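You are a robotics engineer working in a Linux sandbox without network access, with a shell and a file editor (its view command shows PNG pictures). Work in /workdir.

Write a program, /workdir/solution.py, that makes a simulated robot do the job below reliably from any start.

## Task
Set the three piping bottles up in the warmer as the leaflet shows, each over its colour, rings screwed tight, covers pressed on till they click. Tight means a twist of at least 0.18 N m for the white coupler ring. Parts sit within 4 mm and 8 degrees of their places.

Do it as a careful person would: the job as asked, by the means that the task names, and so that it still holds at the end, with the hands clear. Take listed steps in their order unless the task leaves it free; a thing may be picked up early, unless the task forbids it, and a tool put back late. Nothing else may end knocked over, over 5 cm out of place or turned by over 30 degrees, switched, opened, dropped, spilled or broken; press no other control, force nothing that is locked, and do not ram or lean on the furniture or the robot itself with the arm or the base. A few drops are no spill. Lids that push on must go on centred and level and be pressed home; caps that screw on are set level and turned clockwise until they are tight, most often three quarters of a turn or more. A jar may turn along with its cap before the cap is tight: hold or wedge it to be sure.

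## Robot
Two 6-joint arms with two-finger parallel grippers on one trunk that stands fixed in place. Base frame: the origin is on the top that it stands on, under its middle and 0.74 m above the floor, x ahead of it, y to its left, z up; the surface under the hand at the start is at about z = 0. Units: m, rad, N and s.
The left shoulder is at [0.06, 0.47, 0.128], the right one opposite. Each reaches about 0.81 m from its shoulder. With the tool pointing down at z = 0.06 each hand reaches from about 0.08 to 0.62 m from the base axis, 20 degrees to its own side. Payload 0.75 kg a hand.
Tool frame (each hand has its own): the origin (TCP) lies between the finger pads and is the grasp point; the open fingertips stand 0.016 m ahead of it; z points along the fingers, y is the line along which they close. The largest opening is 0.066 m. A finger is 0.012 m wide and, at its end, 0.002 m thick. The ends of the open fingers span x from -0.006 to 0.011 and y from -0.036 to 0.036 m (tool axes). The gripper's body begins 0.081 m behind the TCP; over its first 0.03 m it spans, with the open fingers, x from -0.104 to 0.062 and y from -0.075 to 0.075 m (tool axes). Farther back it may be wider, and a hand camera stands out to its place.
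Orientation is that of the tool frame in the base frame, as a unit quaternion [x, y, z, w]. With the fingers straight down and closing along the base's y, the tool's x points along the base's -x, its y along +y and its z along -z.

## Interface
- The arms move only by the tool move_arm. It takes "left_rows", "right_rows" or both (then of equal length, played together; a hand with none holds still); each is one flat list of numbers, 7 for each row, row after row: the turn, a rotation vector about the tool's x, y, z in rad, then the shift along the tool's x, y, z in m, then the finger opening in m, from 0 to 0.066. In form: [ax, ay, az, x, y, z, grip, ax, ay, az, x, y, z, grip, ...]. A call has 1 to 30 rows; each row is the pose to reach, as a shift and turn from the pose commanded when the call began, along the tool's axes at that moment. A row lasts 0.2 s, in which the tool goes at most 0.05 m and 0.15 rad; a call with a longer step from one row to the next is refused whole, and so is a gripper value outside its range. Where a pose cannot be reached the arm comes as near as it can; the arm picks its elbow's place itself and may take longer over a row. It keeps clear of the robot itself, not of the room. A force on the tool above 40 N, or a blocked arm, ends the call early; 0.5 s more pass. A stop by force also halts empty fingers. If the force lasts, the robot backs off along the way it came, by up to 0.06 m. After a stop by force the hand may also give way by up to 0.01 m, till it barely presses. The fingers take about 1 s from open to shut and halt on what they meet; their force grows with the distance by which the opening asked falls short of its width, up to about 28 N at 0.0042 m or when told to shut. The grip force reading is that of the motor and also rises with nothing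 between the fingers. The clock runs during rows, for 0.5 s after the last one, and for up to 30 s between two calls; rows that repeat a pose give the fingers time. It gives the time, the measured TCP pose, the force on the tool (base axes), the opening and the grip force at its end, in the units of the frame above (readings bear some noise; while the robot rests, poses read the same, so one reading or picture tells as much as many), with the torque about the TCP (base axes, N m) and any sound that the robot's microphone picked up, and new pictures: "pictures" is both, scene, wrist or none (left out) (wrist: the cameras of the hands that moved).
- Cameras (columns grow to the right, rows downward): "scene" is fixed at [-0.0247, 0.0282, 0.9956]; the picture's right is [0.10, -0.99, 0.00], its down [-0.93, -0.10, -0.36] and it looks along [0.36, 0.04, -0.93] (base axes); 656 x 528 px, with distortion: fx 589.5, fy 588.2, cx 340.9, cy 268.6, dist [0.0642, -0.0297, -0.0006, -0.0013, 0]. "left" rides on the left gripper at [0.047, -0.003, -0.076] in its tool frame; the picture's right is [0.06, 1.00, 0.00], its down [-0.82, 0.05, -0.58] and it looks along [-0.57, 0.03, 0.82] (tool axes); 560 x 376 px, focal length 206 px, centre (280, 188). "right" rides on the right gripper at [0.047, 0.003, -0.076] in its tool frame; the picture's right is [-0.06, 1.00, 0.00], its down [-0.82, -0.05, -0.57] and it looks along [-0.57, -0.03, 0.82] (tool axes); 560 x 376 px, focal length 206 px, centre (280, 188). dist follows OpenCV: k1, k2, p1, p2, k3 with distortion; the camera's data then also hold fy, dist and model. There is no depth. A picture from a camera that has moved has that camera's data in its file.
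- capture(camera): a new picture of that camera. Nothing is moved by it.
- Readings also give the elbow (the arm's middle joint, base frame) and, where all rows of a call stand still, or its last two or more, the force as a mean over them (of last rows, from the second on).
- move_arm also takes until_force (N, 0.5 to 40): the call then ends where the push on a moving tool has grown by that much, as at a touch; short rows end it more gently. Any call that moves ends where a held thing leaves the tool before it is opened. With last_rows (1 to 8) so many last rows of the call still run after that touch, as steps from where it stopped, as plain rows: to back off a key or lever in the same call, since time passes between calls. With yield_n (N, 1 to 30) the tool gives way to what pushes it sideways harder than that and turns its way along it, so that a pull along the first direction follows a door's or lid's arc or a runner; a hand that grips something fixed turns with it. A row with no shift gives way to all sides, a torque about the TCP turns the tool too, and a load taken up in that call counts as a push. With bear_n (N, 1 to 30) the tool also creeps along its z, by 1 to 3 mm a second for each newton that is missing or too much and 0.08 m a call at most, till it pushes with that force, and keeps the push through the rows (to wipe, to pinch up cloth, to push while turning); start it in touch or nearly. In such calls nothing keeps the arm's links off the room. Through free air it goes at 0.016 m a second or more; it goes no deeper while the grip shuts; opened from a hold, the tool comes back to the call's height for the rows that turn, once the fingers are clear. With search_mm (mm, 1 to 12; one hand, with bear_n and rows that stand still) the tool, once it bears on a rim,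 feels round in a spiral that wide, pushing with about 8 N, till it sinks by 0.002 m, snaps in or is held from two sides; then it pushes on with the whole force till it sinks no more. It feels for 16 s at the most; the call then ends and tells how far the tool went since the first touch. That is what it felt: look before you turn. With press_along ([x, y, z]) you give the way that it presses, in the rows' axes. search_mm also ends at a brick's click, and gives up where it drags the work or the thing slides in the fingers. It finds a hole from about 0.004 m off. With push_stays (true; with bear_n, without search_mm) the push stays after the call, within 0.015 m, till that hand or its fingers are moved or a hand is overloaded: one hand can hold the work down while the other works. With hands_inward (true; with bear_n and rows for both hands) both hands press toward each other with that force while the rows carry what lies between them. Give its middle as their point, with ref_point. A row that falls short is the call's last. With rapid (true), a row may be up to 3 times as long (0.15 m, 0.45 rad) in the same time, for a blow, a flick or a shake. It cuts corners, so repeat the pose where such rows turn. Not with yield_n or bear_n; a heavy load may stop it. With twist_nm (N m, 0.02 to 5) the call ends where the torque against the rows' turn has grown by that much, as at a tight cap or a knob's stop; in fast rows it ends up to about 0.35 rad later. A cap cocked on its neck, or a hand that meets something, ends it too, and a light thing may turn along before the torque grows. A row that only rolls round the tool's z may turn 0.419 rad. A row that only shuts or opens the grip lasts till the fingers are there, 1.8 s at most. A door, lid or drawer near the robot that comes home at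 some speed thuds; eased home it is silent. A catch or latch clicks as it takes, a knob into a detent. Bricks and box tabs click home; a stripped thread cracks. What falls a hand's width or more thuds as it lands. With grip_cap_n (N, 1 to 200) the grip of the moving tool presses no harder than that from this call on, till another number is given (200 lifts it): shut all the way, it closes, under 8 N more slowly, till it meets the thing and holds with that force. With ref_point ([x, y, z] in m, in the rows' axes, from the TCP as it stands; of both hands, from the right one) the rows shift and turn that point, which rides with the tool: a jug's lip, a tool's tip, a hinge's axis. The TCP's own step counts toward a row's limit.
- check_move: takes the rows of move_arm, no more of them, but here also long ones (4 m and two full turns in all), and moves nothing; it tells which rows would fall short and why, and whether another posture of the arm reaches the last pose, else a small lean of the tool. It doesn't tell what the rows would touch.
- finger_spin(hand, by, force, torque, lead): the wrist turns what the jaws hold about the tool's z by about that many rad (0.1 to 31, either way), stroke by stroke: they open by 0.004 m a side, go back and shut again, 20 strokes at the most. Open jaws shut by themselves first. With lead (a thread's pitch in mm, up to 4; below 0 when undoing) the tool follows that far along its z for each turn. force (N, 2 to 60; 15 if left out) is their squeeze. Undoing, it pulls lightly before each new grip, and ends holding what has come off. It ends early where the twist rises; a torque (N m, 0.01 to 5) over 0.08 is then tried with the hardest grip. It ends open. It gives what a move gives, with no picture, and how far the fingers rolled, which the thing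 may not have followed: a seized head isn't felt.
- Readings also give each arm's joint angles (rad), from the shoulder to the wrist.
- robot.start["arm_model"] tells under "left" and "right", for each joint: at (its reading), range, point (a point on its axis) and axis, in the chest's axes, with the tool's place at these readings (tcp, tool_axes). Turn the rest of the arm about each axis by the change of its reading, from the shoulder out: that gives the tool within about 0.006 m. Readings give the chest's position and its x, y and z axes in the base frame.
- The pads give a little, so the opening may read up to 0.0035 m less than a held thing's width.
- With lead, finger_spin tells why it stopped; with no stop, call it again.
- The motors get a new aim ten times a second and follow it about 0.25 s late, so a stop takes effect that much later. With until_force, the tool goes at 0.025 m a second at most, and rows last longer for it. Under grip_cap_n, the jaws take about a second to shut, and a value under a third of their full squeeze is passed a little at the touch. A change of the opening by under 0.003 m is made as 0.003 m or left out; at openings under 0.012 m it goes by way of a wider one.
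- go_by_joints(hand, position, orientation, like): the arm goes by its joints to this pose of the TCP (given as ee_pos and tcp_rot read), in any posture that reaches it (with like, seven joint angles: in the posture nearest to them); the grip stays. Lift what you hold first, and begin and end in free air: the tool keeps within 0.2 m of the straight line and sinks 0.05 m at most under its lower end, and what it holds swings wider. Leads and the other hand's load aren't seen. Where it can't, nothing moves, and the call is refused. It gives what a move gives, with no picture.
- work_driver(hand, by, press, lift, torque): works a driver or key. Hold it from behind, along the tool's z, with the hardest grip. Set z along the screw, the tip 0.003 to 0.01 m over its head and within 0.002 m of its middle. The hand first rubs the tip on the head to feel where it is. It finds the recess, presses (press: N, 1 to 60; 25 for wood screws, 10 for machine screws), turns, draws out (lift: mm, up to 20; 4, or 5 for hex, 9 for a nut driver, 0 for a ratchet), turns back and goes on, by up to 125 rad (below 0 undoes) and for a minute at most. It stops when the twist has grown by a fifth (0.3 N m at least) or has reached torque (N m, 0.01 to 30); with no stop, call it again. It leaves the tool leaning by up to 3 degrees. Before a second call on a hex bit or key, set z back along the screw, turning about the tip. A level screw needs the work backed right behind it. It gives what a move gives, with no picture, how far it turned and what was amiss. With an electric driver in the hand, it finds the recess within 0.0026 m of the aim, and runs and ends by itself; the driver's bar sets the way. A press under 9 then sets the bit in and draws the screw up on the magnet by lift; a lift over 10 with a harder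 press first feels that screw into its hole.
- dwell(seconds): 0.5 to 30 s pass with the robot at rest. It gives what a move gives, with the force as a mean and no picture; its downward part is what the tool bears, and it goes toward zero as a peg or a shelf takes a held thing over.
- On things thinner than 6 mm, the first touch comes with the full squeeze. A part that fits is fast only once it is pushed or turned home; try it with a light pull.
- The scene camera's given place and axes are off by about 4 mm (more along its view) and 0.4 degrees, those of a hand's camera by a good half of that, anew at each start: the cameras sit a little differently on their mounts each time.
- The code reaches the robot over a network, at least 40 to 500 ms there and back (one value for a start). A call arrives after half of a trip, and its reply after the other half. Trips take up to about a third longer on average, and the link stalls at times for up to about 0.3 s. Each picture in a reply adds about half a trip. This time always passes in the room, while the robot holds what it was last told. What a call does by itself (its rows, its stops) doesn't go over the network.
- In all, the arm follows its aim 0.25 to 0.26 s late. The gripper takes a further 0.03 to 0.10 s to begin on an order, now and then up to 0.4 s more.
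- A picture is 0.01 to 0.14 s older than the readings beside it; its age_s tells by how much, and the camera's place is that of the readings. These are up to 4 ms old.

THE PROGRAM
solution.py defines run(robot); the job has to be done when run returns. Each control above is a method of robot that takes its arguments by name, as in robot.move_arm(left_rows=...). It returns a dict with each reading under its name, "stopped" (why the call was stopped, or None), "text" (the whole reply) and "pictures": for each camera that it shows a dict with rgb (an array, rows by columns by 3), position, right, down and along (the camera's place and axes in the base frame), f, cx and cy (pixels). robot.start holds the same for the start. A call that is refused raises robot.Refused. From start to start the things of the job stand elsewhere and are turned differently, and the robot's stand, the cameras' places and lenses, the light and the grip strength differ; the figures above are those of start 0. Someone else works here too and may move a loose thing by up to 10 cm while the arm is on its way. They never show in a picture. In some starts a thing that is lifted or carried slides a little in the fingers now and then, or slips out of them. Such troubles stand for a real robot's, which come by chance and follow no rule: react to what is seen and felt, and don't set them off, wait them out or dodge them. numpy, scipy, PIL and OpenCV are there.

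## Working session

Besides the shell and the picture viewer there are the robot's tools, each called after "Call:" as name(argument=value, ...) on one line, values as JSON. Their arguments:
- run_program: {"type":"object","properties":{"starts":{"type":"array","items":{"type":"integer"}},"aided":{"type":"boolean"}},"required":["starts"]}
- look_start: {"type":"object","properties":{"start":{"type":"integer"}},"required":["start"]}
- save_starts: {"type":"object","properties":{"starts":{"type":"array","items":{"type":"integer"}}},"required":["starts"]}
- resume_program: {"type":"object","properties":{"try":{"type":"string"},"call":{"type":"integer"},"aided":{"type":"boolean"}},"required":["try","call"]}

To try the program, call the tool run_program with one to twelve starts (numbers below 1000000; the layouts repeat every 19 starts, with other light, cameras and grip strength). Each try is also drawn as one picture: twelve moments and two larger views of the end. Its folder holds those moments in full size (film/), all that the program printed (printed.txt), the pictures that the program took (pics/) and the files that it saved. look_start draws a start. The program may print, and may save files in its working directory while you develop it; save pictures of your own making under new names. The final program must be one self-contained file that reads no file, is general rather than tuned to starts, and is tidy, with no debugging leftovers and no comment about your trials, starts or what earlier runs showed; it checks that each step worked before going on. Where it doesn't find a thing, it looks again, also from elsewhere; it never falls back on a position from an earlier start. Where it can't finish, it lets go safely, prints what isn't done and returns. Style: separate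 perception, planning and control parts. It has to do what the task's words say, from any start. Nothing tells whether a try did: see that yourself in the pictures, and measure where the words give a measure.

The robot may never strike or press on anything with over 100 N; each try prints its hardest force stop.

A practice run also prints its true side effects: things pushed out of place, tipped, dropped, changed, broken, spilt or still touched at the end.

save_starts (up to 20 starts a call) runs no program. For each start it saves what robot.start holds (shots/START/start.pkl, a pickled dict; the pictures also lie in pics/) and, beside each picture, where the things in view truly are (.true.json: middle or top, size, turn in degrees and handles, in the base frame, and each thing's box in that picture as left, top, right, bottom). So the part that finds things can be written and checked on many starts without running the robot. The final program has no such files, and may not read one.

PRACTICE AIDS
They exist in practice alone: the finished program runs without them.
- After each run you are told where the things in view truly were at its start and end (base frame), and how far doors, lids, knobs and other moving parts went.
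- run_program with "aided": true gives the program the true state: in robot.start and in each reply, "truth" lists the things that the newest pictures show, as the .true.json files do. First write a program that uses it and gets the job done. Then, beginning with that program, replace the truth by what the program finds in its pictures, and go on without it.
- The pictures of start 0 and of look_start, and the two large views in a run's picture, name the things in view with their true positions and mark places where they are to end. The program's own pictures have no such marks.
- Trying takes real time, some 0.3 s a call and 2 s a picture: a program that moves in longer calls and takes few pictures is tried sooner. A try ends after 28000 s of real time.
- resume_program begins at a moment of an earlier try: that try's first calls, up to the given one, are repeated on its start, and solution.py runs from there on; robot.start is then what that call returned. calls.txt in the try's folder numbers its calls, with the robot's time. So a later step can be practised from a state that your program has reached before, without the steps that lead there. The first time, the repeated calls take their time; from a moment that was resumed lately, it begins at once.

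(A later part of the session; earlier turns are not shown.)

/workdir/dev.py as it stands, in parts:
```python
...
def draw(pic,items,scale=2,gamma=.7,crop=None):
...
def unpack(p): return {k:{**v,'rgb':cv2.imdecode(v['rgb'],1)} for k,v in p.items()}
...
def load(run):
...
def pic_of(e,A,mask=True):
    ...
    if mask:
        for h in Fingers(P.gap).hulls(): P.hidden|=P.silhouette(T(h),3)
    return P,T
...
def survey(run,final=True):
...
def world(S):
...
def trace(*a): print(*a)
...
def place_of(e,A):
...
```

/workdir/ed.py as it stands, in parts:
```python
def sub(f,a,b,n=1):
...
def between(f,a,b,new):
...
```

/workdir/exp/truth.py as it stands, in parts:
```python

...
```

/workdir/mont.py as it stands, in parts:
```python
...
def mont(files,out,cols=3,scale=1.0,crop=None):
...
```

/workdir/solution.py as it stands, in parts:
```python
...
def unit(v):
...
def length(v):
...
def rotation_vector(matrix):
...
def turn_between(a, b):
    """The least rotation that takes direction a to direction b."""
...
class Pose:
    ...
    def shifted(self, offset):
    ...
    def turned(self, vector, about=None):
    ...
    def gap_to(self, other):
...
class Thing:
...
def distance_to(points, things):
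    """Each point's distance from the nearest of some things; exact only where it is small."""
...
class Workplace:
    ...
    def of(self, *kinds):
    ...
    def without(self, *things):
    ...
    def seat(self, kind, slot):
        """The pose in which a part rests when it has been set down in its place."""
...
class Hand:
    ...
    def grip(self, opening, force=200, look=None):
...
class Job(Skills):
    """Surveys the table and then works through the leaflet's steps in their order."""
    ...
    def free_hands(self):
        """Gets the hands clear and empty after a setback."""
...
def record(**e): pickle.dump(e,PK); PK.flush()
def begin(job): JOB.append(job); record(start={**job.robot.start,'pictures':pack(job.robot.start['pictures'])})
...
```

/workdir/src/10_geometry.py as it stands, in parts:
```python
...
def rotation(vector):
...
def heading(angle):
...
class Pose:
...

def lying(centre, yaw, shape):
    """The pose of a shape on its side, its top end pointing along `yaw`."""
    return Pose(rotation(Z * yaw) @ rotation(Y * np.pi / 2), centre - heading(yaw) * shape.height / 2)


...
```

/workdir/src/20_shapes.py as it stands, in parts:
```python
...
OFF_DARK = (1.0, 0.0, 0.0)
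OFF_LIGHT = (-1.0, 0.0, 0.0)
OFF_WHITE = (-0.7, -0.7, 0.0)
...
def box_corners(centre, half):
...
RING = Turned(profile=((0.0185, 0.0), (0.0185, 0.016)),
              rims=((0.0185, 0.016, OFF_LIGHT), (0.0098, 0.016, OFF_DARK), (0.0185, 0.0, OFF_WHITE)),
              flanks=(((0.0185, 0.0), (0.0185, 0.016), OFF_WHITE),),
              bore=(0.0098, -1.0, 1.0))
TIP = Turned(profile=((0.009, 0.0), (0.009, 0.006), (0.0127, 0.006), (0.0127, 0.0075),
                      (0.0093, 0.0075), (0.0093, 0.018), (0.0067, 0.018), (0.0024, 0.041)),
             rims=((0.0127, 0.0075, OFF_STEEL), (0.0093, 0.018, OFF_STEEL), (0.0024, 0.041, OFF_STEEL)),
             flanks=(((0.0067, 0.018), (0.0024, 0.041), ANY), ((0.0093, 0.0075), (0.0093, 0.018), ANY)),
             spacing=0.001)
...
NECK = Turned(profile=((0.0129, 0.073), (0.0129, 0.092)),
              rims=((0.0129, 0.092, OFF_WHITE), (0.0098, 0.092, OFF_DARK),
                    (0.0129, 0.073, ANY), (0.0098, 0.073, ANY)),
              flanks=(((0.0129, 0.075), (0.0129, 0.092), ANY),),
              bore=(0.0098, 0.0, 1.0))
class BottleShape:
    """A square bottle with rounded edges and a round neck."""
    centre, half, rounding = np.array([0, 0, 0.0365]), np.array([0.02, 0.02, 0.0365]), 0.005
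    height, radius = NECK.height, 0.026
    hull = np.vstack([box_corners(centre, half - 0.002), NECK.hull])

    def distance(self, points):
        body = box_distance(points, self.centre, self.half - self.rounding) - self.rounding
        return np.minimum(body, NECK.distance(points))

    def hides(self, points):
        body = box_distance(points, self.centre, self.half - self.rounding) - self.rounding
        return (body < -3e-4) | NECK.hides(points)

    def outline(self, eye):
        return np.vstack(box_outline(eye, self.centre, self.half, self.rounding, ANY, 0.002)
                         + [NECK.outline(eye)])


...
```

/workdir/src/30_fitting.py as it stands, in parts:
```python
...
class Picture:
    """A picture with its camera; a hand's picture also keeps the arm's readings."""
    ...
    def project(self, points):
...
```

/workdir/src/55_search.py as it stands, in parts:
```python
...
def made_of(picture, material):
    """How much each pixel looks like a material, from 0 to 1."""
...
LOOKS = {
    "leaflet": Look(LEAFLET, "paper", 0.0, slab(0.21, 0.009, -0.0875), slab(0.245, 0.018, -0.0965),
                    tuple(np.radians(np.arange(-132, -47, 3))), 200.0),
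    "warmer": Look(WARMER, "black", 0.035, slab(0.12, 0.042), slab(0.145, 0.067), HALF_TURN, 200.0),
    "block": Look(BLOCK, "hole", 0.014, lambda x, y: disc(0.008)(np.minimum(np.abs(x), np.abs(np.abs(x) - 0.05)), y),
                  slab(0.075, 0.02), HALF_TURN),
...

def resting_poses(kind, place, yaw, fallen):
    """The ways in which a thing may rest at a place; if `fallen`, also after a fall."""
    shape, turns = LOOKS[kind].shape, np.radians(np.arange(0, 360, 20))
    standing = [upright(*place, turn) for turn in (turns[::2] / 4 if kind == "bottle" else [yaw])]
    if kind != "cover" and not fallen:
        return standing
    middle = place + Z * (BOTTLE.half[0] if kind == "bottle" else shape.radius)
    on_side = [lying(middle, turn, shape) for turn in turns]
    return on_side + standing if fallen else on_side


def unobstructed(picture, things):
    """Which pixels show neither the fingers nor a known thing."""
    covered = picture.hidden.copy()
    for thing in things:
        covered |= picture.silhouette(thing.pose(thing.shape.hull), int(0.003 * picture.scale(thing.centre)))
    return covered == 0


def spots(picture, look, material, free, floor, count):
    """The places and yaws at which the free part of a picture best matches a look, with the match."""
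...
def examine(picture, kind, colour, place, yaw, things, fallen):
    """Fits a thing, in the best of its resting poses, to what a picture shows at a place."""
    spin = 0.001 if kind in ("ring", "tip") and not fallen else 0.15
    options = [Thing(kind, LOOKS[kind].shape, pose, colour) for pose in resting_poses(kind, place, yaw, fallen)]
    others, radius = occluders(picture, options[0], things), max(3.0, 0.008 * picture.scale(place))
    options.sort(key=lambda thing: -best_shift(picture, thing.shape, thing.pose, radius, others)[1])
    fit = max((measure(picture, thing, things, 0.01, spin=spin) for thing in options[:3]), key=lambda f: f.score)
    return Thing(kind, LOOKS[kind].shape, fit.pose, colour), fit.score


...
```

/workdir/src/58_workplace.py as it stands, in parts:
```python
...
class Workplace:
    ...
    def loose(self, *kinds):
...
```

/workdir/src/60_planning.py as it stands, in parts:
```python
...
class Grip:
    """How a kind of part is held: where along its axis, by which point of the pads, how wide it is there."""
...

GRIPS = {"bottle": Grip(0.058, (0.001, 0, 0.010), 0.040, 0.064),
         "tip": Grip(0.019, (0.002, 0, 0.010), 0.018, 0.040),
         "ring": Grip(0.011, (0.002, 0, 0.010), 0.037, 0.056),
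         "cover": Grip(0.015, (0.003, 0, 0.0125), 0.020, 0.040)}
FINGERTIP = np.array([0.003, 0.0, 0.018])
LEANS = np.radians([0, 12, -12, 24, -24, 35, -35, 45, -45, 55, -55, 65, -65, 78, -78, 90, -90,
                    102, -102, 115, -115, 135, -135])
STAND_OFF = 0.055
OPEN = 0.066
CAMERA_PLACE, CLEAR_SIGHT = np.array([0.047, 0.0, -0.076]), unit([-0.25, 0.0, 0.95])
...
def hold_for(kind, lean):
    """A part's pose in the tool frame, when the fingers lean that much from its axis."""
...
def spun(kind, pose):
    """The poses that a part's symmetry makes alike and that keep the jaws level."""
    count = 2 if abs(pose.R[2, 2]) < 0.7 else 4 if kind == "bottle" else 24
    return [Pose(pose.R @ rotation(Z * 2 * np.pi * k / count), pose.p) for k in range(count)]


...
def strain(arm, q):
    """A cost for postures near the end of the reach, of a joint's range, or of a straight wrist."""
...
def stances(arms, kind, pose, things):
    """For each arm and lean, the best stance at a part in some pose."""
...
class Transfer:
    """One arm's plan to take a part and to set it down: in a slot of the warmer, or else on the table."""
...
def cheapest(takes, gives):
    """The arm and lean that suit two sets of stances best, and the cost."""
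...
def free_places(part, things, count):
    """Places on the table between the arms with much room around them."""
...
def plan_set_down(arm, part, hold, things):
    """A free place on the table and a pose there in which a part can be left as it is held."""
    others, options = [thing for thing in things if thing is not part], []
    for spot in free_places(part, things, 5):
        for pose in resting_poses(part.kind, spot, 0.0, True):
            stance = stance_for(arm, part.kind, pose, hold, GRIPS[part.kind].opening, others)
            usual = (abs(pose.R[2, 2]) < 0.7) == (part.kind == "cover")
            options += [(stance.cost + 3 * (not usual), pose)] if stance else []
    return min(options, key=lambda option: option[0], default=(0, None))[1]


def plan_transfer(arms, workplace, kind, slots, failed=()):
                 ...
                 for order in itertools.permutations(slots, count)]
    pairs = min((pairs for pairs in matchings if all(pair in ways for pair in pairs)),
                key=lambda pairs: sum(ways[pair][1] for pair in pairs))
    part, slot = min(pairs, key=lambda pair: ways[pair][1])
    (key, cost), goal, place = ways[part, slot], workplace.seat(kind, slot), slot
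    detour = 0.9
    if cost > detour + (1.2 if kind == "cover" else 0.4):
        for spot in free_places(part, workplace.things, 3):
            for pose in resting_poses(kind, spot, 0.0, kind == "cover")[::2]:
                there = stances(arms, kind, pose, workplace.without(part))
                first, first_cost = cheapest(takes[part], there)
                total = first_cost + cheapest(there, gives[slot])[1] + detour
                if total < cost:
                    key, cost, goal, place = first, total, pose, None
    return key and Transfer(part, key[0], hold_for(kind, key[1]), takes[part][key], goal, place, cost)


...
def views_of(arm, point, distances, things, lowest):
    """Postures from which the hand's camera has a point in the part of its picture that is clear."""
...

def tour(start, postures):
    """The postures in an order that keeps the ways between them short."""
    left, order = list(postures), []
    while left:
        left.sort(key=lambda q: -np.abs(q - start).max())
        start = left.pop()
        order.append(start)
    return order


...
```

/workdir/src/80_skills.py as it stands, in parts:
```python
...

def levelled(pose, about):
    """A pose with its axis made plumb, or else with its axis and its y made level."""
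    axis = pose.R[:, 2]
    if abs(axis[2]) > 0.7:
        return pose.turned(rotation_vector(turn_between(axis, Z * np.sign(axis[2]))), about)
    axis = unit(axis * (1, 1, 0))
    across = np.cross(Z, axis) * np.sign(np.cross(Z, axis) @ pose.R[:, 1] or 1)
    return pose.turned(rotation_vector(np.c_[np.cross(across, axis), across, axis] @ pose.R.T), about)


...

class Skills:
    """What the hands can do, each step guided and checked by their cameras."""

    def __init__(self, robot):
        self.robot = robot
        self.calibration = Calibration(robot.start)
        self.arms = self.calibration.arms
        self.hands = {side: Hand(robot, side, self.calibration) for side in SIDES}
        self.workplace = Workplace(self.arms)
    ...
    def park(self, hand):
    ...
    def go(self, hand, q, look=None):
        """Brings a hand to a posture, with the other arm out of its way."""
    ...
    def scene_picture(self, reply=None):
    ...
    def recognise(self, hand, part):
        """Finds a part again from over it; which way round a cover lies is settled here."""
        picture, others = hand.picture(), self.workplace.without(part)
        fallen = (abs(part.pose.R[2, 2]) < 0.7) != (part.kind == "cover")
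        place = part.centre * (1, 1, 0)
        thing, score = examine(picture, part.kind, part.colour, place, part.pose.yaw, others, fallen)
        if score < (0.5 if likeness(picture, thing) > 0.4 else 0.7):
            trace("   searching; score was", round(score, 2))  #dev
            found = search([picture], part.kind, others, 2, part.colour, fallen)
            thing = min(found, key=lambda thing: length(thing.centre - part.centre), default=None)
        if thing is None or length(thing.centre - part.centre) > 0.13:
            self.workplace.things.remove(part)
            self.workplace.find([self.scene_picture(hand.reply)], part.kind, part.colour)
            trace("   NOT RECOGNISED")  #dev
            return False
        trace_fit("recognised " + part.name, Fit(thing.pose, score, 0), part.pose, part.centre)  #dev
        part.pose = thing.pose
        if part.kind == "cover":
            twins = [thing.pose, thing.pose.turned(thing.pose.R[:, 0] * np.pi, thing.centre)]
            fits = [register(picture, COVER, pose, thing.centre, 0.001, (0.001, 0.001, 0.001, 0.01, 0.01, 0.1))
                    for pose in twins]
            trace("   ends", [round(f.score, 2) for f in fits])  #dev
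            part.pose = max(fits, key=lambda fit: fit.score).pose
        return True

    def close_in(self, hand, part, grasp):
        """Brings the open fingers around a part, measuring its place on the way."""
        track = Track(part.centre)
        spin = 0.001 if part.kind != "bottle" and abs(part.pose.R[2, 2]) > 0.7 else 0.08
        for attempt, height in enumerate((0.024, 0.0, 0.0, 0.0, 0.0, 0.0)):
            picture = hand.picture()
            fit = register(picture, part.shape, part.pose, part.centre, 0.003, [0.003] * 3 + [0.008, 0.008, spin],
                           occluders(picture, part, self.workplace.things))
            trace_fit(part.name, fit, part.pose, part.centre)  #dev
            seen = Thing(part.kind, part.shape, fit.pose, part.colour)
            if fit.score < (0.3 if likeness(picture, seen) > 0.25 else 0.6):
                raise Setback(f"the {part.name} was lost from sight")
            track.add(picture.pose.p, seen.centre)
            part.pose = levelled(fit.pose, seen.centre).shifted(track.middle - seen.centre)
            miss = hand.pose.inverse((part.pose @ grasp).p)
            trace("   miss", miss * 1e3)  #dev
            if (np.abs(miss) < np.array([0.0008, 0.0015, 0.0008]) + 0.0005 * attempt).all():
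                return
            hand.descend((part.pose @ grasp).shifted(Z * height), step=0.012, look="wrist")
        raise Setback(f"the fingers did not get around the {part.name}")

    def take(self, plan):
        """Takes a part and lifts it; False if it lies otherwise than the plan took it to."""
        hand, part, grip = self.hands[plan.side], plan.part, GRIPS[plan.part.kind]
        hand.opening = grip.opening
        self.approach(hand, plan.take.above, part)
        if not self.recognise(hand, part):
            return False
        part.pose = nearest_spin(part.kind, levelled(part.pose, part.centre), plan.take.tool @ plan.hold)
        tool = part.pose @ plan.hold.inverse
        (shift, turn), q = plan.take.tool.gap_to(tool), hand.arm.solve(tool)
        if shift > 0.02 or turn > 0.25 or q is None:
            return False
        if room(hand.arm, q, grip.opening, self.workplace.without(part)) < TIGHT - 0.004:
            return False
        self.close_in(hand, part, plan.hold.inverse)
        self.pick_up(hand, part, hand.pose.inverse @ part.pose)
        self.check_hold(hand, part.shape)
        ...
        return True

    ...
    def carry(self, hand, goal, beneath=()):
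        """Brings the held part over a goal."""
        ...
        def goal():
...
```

View /workdir/viz/m.png

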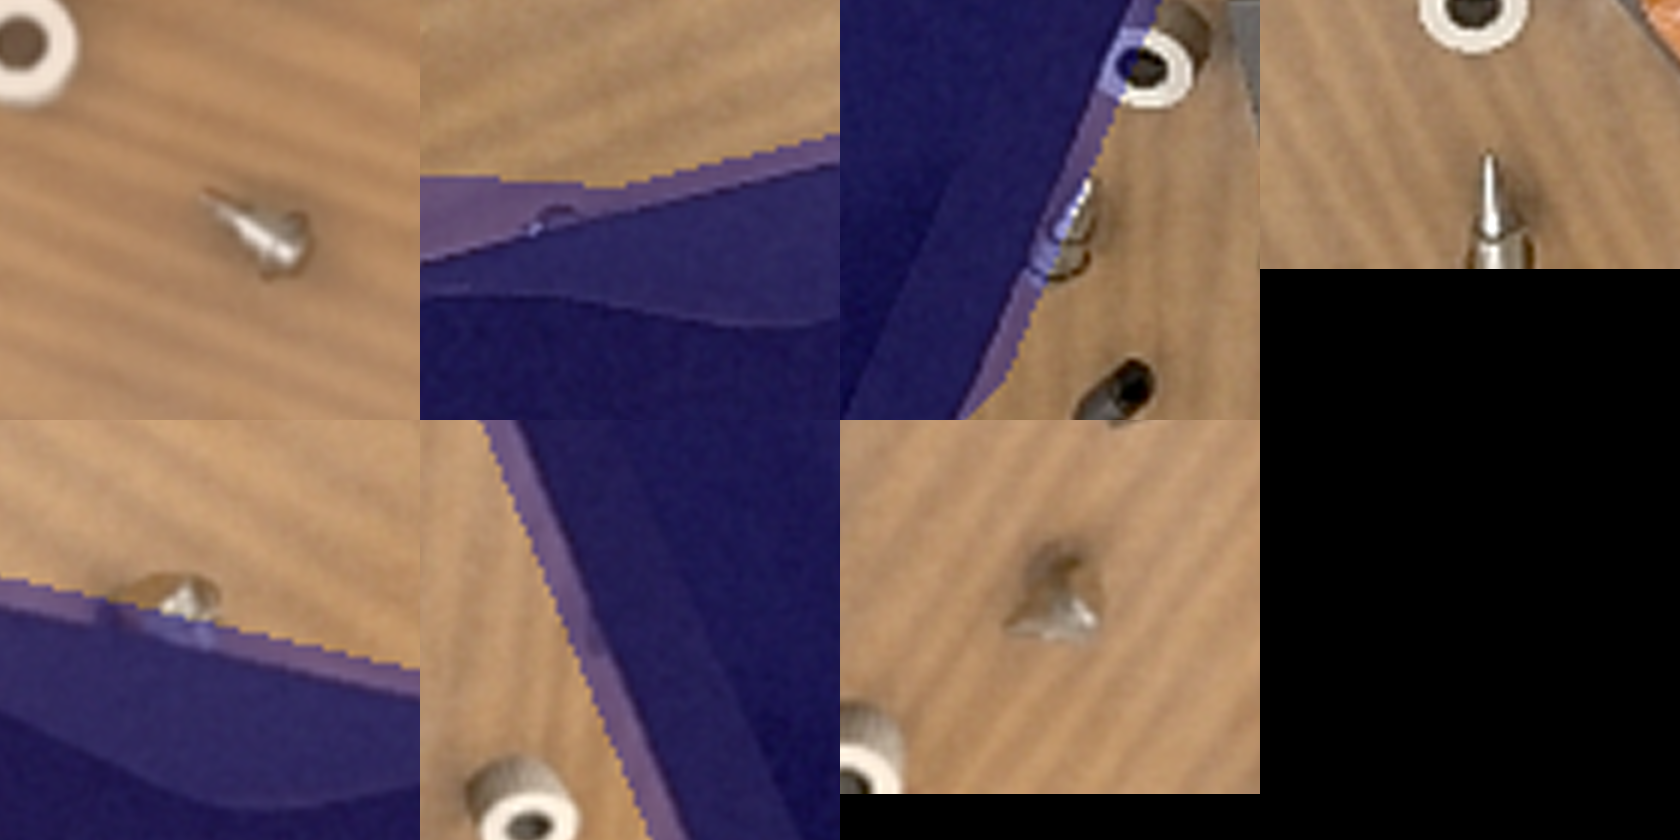

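```bash
cd /workdir && cp -r src old/src_021 && cat ed.py && python3 - <<'E'
from ed import *
sub('10_geometry.py','''def lying(centre, yaw, shape):
    """The pose of a shape on its side, its top end pointing along `yaw`."""
    return Pose(rotation(Z * yaw) @ rotation(Y * np.pi / 2), centre - heading(yaw) * shape.height / 2)
''','''def resting(shape, place, yaw, tilt):
    """The pose of a shape that rests with its middle over a place, its axis tilted toward `yaw`."""
    axes = rotation(Z * yaw) @ rotation(Y * tilt)
    return Pose(axes, place - heading(yaw) * np.sin(tilt) * shape.height / 2 - Z * (shape.hull @ axes[2]).min())


def plumb(pose):
    """Whether a pose's axis is about vertical, either way up."""
    return abs(pose.R[2, 2]) > 0.7
''')
sub('20_shapes.py','''    hull = np.vstack([box_corners(centre, half - 0.002), NECK.hull])''','''    hull = np.vstack([box_corners(centre, half - (0.003, 0.003, 0)), box_corners(centre, half - (0.003, 0, 0.003)),
                      box_corners(centre, half - (0, 0.003, 0.003)), NECK.hull])''')
sub('20_shapes.py','''              rims=((0.0185, 0.016, OFF_LIGHT), (0.0098, 0.016, OFF_DARK), (0.0185, 0.0, OFF_WHITE)),''','''              rims=((0.0185, 0.016, OFF_LIGHT), (0.0098, 0.016, OFF_DARK),
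                    (0.0185, 0.0, OFF_WHITE), (0.0135, 0.0, OFF_DARK)),''')
between('55_search.py','def resting_poses(','def unobstructed(','''# The tilts from the vertical, in degrees, at which a part can come to rest; the usual one is the first.
RESTS = {"bottle": (0, 90), "tip": (0, 106.5, 58.5), "ring": (0, 90, 180), "cover": (90, 0, 180)}


def resting_poses(kind, place, yaw=0.0, rests=1, step=20):
    """The poses of a thing at a place, in the first so many of its ways to rest."""
    poses = []
    for tilt in RESTS.get(kind, (0,))[:rests]:
        yaws = range(0, 360, step) if tilt % 180 else range(0, 90, step // 2) if kind == "bottle" else None
        poses += [resting(LOOKS[kind].shape, place, turn, np.radians(tilt))
                  for turn in (np.radians(yaws) if yaws else [yaw])]
    return poses


''')
sub('55_search.py','''for pose in resting_poses(kind, place, yaw, fallen)]''','''
               for pose in resting_poses(kind, place, yaw, 3 if fallen else 1)]''')
E
sed -i 's/pose=lying(c,yaw,shape) if t\[.tilt.\]>45 else/pose=resting(shape,c*(1,1,0),yaw,np.radians(t["tilt"])) if t["tilt"]>45 else/' exp/truth.py
cat > t_a.py <<'E'
from dev import *
L,A=load('021_start89'); W=place_of(L[105],A); c=np.array([.168,-.027,0])
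sc=L['scenes']; print(len(sc))
S=Picture(unpack(sc[-3]['scene'])['scene']); S.pose=Pose(S.pose.R,L[105]['job']['scene'])
pics=[S]+[pic_of(L[n],A)[0] for n in (98,99,100,102,103,104)]
things=[t for t in W.things if t not in W.loose('tip')]; ims=[]
for P in pics:
    free=unobstructed(P,things)
    sp=spots(P,LOOKS['tip'],'steel',free,0,5); print([((p*1e3).round()[:2].tolist(),round(float(m),2)) for p,y,m in sp])
    th,s=examine(P,'tip','',c,0,things,True); print('   ',th.centre*1e3,th.pose.R[:,2],s)
    ims.append(draw(P,[(TIP,th.pose)],scale=6,crop=(P.project(c),35)))
m=made_of(S,'steel'); u=S.project(c).astype(int); ims.append(cv2.resize(cv2.cvtColor((m[u[1]-35:u[1]+35,u[0]-35:u[0]+35]*255).astype(np.uint8),cv2.COLOR_GRAY2BGR),(420,420)))
mont(ims,'viz/m.png',4)
E
python3 t_a.py
```

```text
def sub(f,a,b,n=1):
    f='/workdir/src/'+f; s=open(f).read(); assert s.count(a)>=1,(f,a); open(f,'w').write(s.replace(a,b) if n==0 else s.replace(a,b,n))
def between(f,a,b,new):
    f='/workdir/src/'+f; s=open(f).read(); i=s.index(a); j=s.index(b,i) if b else len(s); open(f,'w').write(s[:i]+new+s[j:])
15
[([525.0, -252.0], 0.97), ([837.0, 366.0], 0.79), ([171.0, -42.0], 0.73), ([837.0, 417.0], 0.65), ([-75.0, -15.0], 0.63)]
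    [167.05 -31.91  18.4 ] [-0.08 -0.85  0.52] 0.40260022673812473
[]
    [170.73 -28.39   8.48] [-0.48 -0.83 -0.28] 0.0
[([783.0, 414.0], 0.52), ([630.0, 603.0], 0.42), ([729.0, 615.0], 0.36), ([621.0, 543.0], 0.36), ([621.0, 570.0], 0.35)]
    [170.69 -30.45   8.43] [ 0.38  0.88 -0.28] 0.6763202141741763
[([738.0, 444.0], 0.62), ([654.0, 486.0], 0.56), ([675.0, 468.0], 0.44), ([714.0, 450.0], 0.43), ([636.0, 504.0], 0.36)]
    [168.19 -37.2    8.95] [ 0.4   0.87 -0.28] 0.6791681136567577
[([519.0, -255.0], 0.96), ([201.0, -435.0], 0.33)]
    [171.74 -21.07   8.55] [-0.5  -0.82 -0.28] 0.7788677173861338
[([519.0, -255.0], 0.88), ([198.0, -435.0], 0.36), ([510.0, -414.0], 0.34)]
    [168.  -27.   20.5] [0. 0. 1.] 0.0
[([165.0, -33.0], 0.58), ([510.0, -414.0], 0.34)]
    [166.91 -32.46   8.11] [-0.55  0.79 -0.28] 0.4737439539023932
```

View /workdir/viz/m.png

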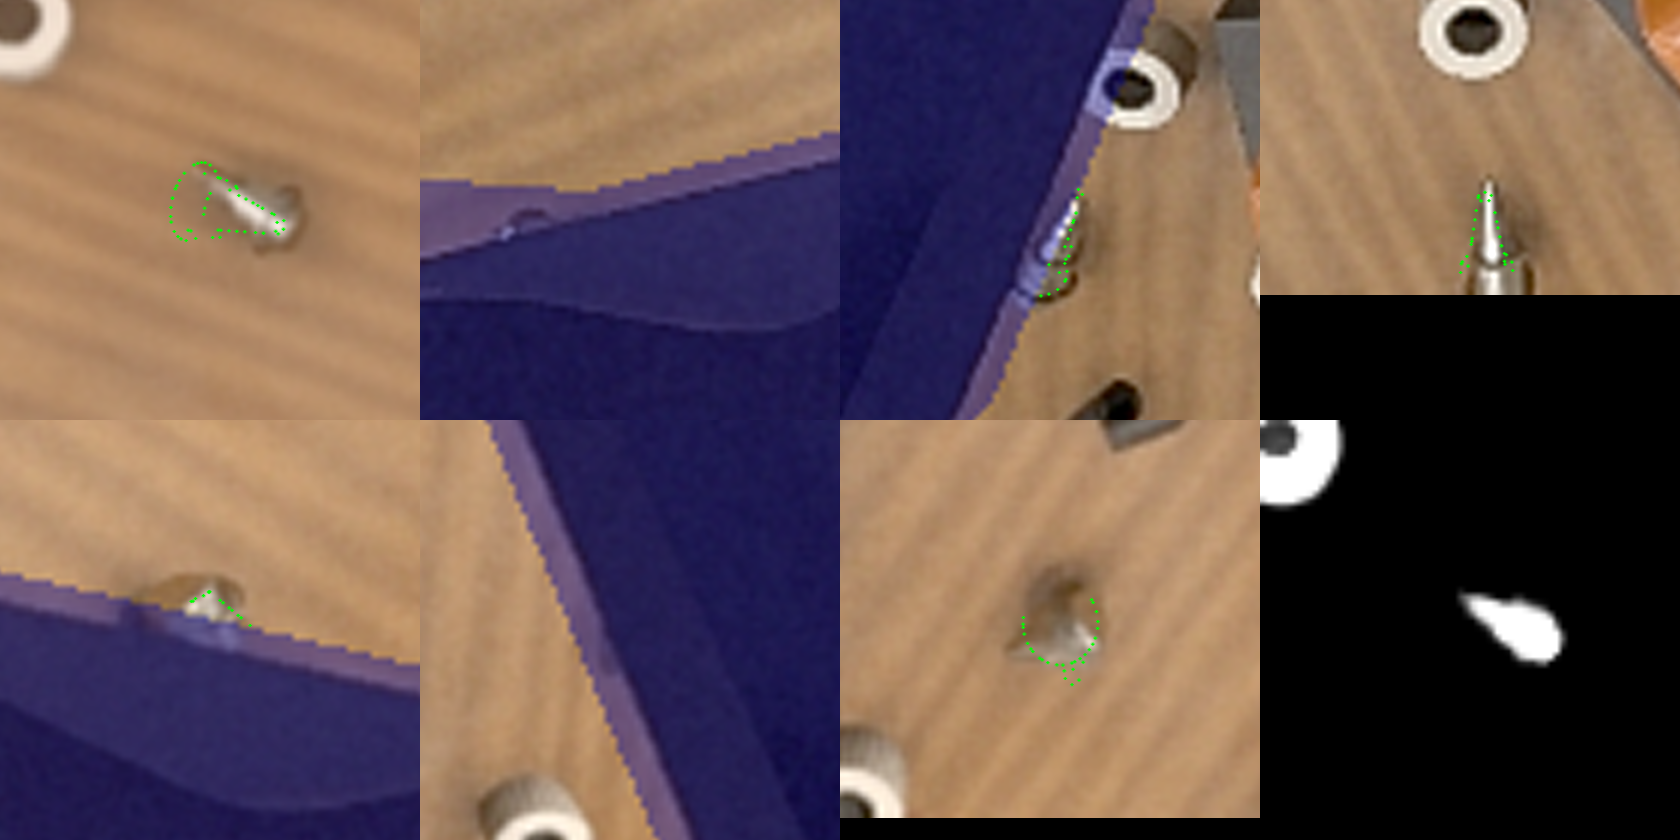

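```bash
cd /workdir && python3 - <<'E'
from ed import *
between('60_planning.py','GRIPS = {','FINGERTIP','''GRIPS = {"bottle": Grip(0.058, (0.001, 0, 0.010), 0.040, 0.064),
         "tip": Grip(0.0165, (0.003, 0, 0.0125), 0.018, 0.040),
         "ring": Grip(0.008, (0.003, 0, 0.0135), 0.037, 0.056),
         "cover": Grip(0.015, (0.003, 0, 0.0125), 0.020, 0.040)}
''')
sub('60_planning.py','''102, -102, 115, -115, 135, -135])''','''102, -102, 115, -115, 125, -125, 135, -135, 145, -145, 160, -160, 180])''')
sub('60_planning.py','count = 2 if abs(pose.R[2, 2]) < 0.7 else 4 if kind == "bottle" else 24','count = 2 if not plumb(pose) else 4 if kind == "bottle" else 24')
sub('60_planning.py','''        for pose in resting_poses(part.kind, spot, 0.0, True):''','''        for pose in resting_poses(part.kind, spot, rests=2):''')
sub('60_planning.py','''usual = (abs(pose.R[2, 2]) < 0.7) == (part.kind == "cover")''','''usual = plumb(pose) != (part.kind == "cover")''')
sub('60_planning.py','''            for pose in resting_poses(kind, spot, 0.0, kind == "cover")[::2]:''','''            for pose in resting_poses(kind, spot, rests=1 + (kind == "cover" or cost > 3), step=40):''')
sub('60_planning.py','''def tour(start, postures):''','''def close_views(arms, place, things):
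    """The arm that sees a place on the table best from near, and up to three postures to see it from."""
    point, plans = place + Z * 0.01, []
    for side, arm in arms.items():
        options, chosen, worth = [], [], 0.0
        for q, _ in views_of(arm, point, (0.18, 0.25), things, 0.08):
            sight = arm.pose(q)(CAMERA_PLACE) - point
            if distance_to(point + np.linspace(0.1, 1, 12)[:, None] * sight, things).min() > 0.008:
                options.append((q, unit(sight), 0.1 * strain(arm, q) + 4 * (length(sight) - 0.18)))
        while options and len(chosen) < 3:
            gains = [min([length(sight - other) for _, other in chosen] or [sight[2]]) - cost
                     for _, sight, cost in options]
            chosen.append(options.pop(int(np.argmax(gains)))[:2])
            worth += 1 + max(gains)
        plans.append((worth, side, [q for q, _ in chosen]))
    return max(plans, key=lambda plan: plan[0])[1:]


def tour(start, postures):''')
between('80_skills.py','def levelled(','class Skills','''def settled(kind, pose, about):
    """A pose turned about a point into the nearest way to rest; on its side, with its y level."""
    axis = pose.R[:, 2]
    if plumb(pose):
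        return pose.turned(rotation_vector(turn_between(axis, Z * np.sign(axis[2]))), about)
    tilt = min(np.radians(RESTS[kind]), key=lambda tilt: abs(np.cos(tilt) - axis[2]) + (np.sin(tilt) < 0.5))
    axis = unit(axis * (1, 1, 0)) * np.sin(tilt) + Z * np.cos(tilt)
    across = unit(np.cross(Z, axis)) * np.sign(np.cross(Z, axis) @ pose.R[:, 1] or 1)
    return pose.turned(rotation_vector(np.c_[np.cross(across, axis), across, axis] @ pose.R.T), about)


def nearest_spin(kind, goal, pose):
    """Among the poses that a part's symmetry makes alike to `goal`, the one nearest to `pose`."""
    if kind == "bottle" or not plumb(goal):
        return min(spun(kind, goal), key=lambda option: option.gap_to(pose)[1])
    return Pose(turn_between(pose.R[:, 2], goal.R[:, 2]) @ pose.R, goal.p)


''')
sub('80_skills.py','levelled(fit.pose, seen.centre)','settled(part.kind, fit.pose, seen.centre)')
sub('80_skills.py','levelled(part.pose, part.centre)','settled(part.kind, part.pose, part.centre)')
sub('80_skills.py','fallen = (abs(part.pose.R[2, 2]) < 0.7) != (part.kind == "cover")','fallen = plumb(part.pose) == (part.kind == "cover")')
sub('80_skills.py','abs(part.pose.R[2, 2]) > 0.7 else 0.08','plumb(part.pose) else 0.08')
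E
cat > exp/fumble.py <<'E'

class Fumbler:
    """Practice only: opens the fingers part way through a chosen move."""
    def __init__(self, robot):
        self.robot, self.share, self.Refused, self.start = robot, None, robot.Refused, robot.start
    def capture(self, **k): return self.robot.capture(**k)
    def move_arm(self, **k):
        key = 'left_rows' if 'left_rows' in k else 'right_rows'
        rows = np.array(k[key]).reshape(-1, 7)
        if self.share is None or rows[0, 6] > 0: return self.robot.move_arm(**k)
        rows = rows[:max(2, int(len(rows) * self.share))]; rows[-2:, 6] = 0.066; self.share = None
        k[key] = [float(v) for v in rows.ravel()]; k.pop('pictures', None)
        self.robot.move_arm(**k)
        r = self.robot.move_arm(**{key: [0.] * 7})
        return {**r, 'stopped': 'FUMBLED: the held thing left the tool'}
E
cat > exp/drop.py <<'E'

def run(robot):
    robot = Fumbler(robot); job = Job(robot); begin(job); job.survey(); W = job.workplace
    rng = np.random.default_rng(int(abs(robot.start['left_ee_pos'][0]) * 1e4)); KEY = dict(tip='steel', ring='ring', cover='cover', bottle='bottle')
    todo = [p for kind in ('tip', 'ring', 'cover') for p in W.loose(kind)] + W.loose('bottle')[:2]
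    for part in todo:
        try:
            options = stances(job.arms, part.kind, part.pose, W.without(part))
            slot = int(rng.integers(3)); goal = W.seat('bottle', slot).shifted(Z * (0 if part.kind == 'bottle' else .09))
            key, cost = cheapest(options, stances(job.arms, part.kind, goal, W.things))
            if key is None: key = min(options, key=lambda k: options[k].cost); goal = resting_poses(part.kind, free_places(part, W.things, 1)[0], rests=2)[-1 if part.kind == 'cover' else 0].shifted(Z * .08)
            hand = job.hands[key[0]]
            if not job.take(Transfer(part, key[0], hold_for(part.kind, key[1]), options[key], goal, slot, 0)): continue
            robot.share = rng.uniform(.25, .85)
            try: job.carry(hand, goal)
            except Setback: pass
            if robot.share is not None: robot.share = None; hand.grip(.066)
            hand.part = None; hand.opening = OPEN; W.things.remove(part); job.park(hand)
            r = robot.capture(camera='scene'); job.scene_picture(r)
            same = [t for t in r['truth'] if KEY[part.kind] in t['name'] and part.colour in t['name']]
            new = [t for t in same if all(length((np.array(t['centre']) - o.centre)[:2]) > .018 for o in W.of(part.kind))]
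            trace('DROPPED', part.name, new)
            if not new: continue
            c = np.array(new[0]['centre']); record(dropped=(part.kind, part.colour, new[0], COUNT[0]))
            side, views = close_views(job.arms, c * (1, 1, 0), W.things)
            for q in tour(job.hands[side].q, views):
                job.go(job.hands[side], q, look='wrist')
            record(dropped_end=COUNT[0])
            W.things.append(Thing(part.kind, part.shape, resting(part.shape, c * (1, 1, 0), np.radians(new[0]['yaw']), np.radians(new[0]['tilt'])), part.colour))
        except (Setback, ValueError, robot.Refused) as e:
            trace('SETBACK', e)
            try: job.free_hands()
            except Setback: pass
    trace('END')
E
cat mk.sh; cat exp/fumble.py exp/drop.py > exp/x.py; ./mk.sh exp/x.py; tail -3 solution.py
cat > t_b.py <<'E'
from dev import *
st,A,T=world(3); t0=time.time()
for p in ((.168,-.027,0),(.5,.3,0),(.62,-.1,0),(.1,.3,0)):
    s,v=close_views(A,np.array(p),T); print(s,[unit(A[s].pose(q)(CAMERA_PLACE)-p) for q in v],time.time()-t0)
E
python3 t_b.py; cp runs/021_start80/solution.py /tmp/ 2>/dev/null; ls runs/021_start80
```

```text
#!/bin/bash
cd /workdir; cat src/*.py exp/dev0.py "$@" > solution.py; python3 -m py_compile solution.py
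            try: job.free_hands()
            except Setback: pass
    trace('END')
right [array([0.08, 0.04, 1.  ]), array([-0.67, -0.55,  0.5 ]), array([ 0.1 , -0.62,  0.78])] 0.4218454360961914
left [array([-0.  , -0.09,  1.  ]), array([0.14, 0.85, 0.5 ]), array([-0.49,  0.4 ,  0.78])] 0.7012157440185547
right [array([-0.28, -0.09,  0.95]), array([ 0.  , -0.85,  0.52]), array([-0.85, -0.  ,  0.52])] 0.7903149127960205
left [array([-0.  , -0.09,  1.  ]), array([0.55, 0.67, 0.5 ]), array([-0.81,  0.3 ,  0.5 ])] 1.031188726425171
calls.txt
film
film.png
log.pkl
log.txt
pics
printed.txt
solution.py
```

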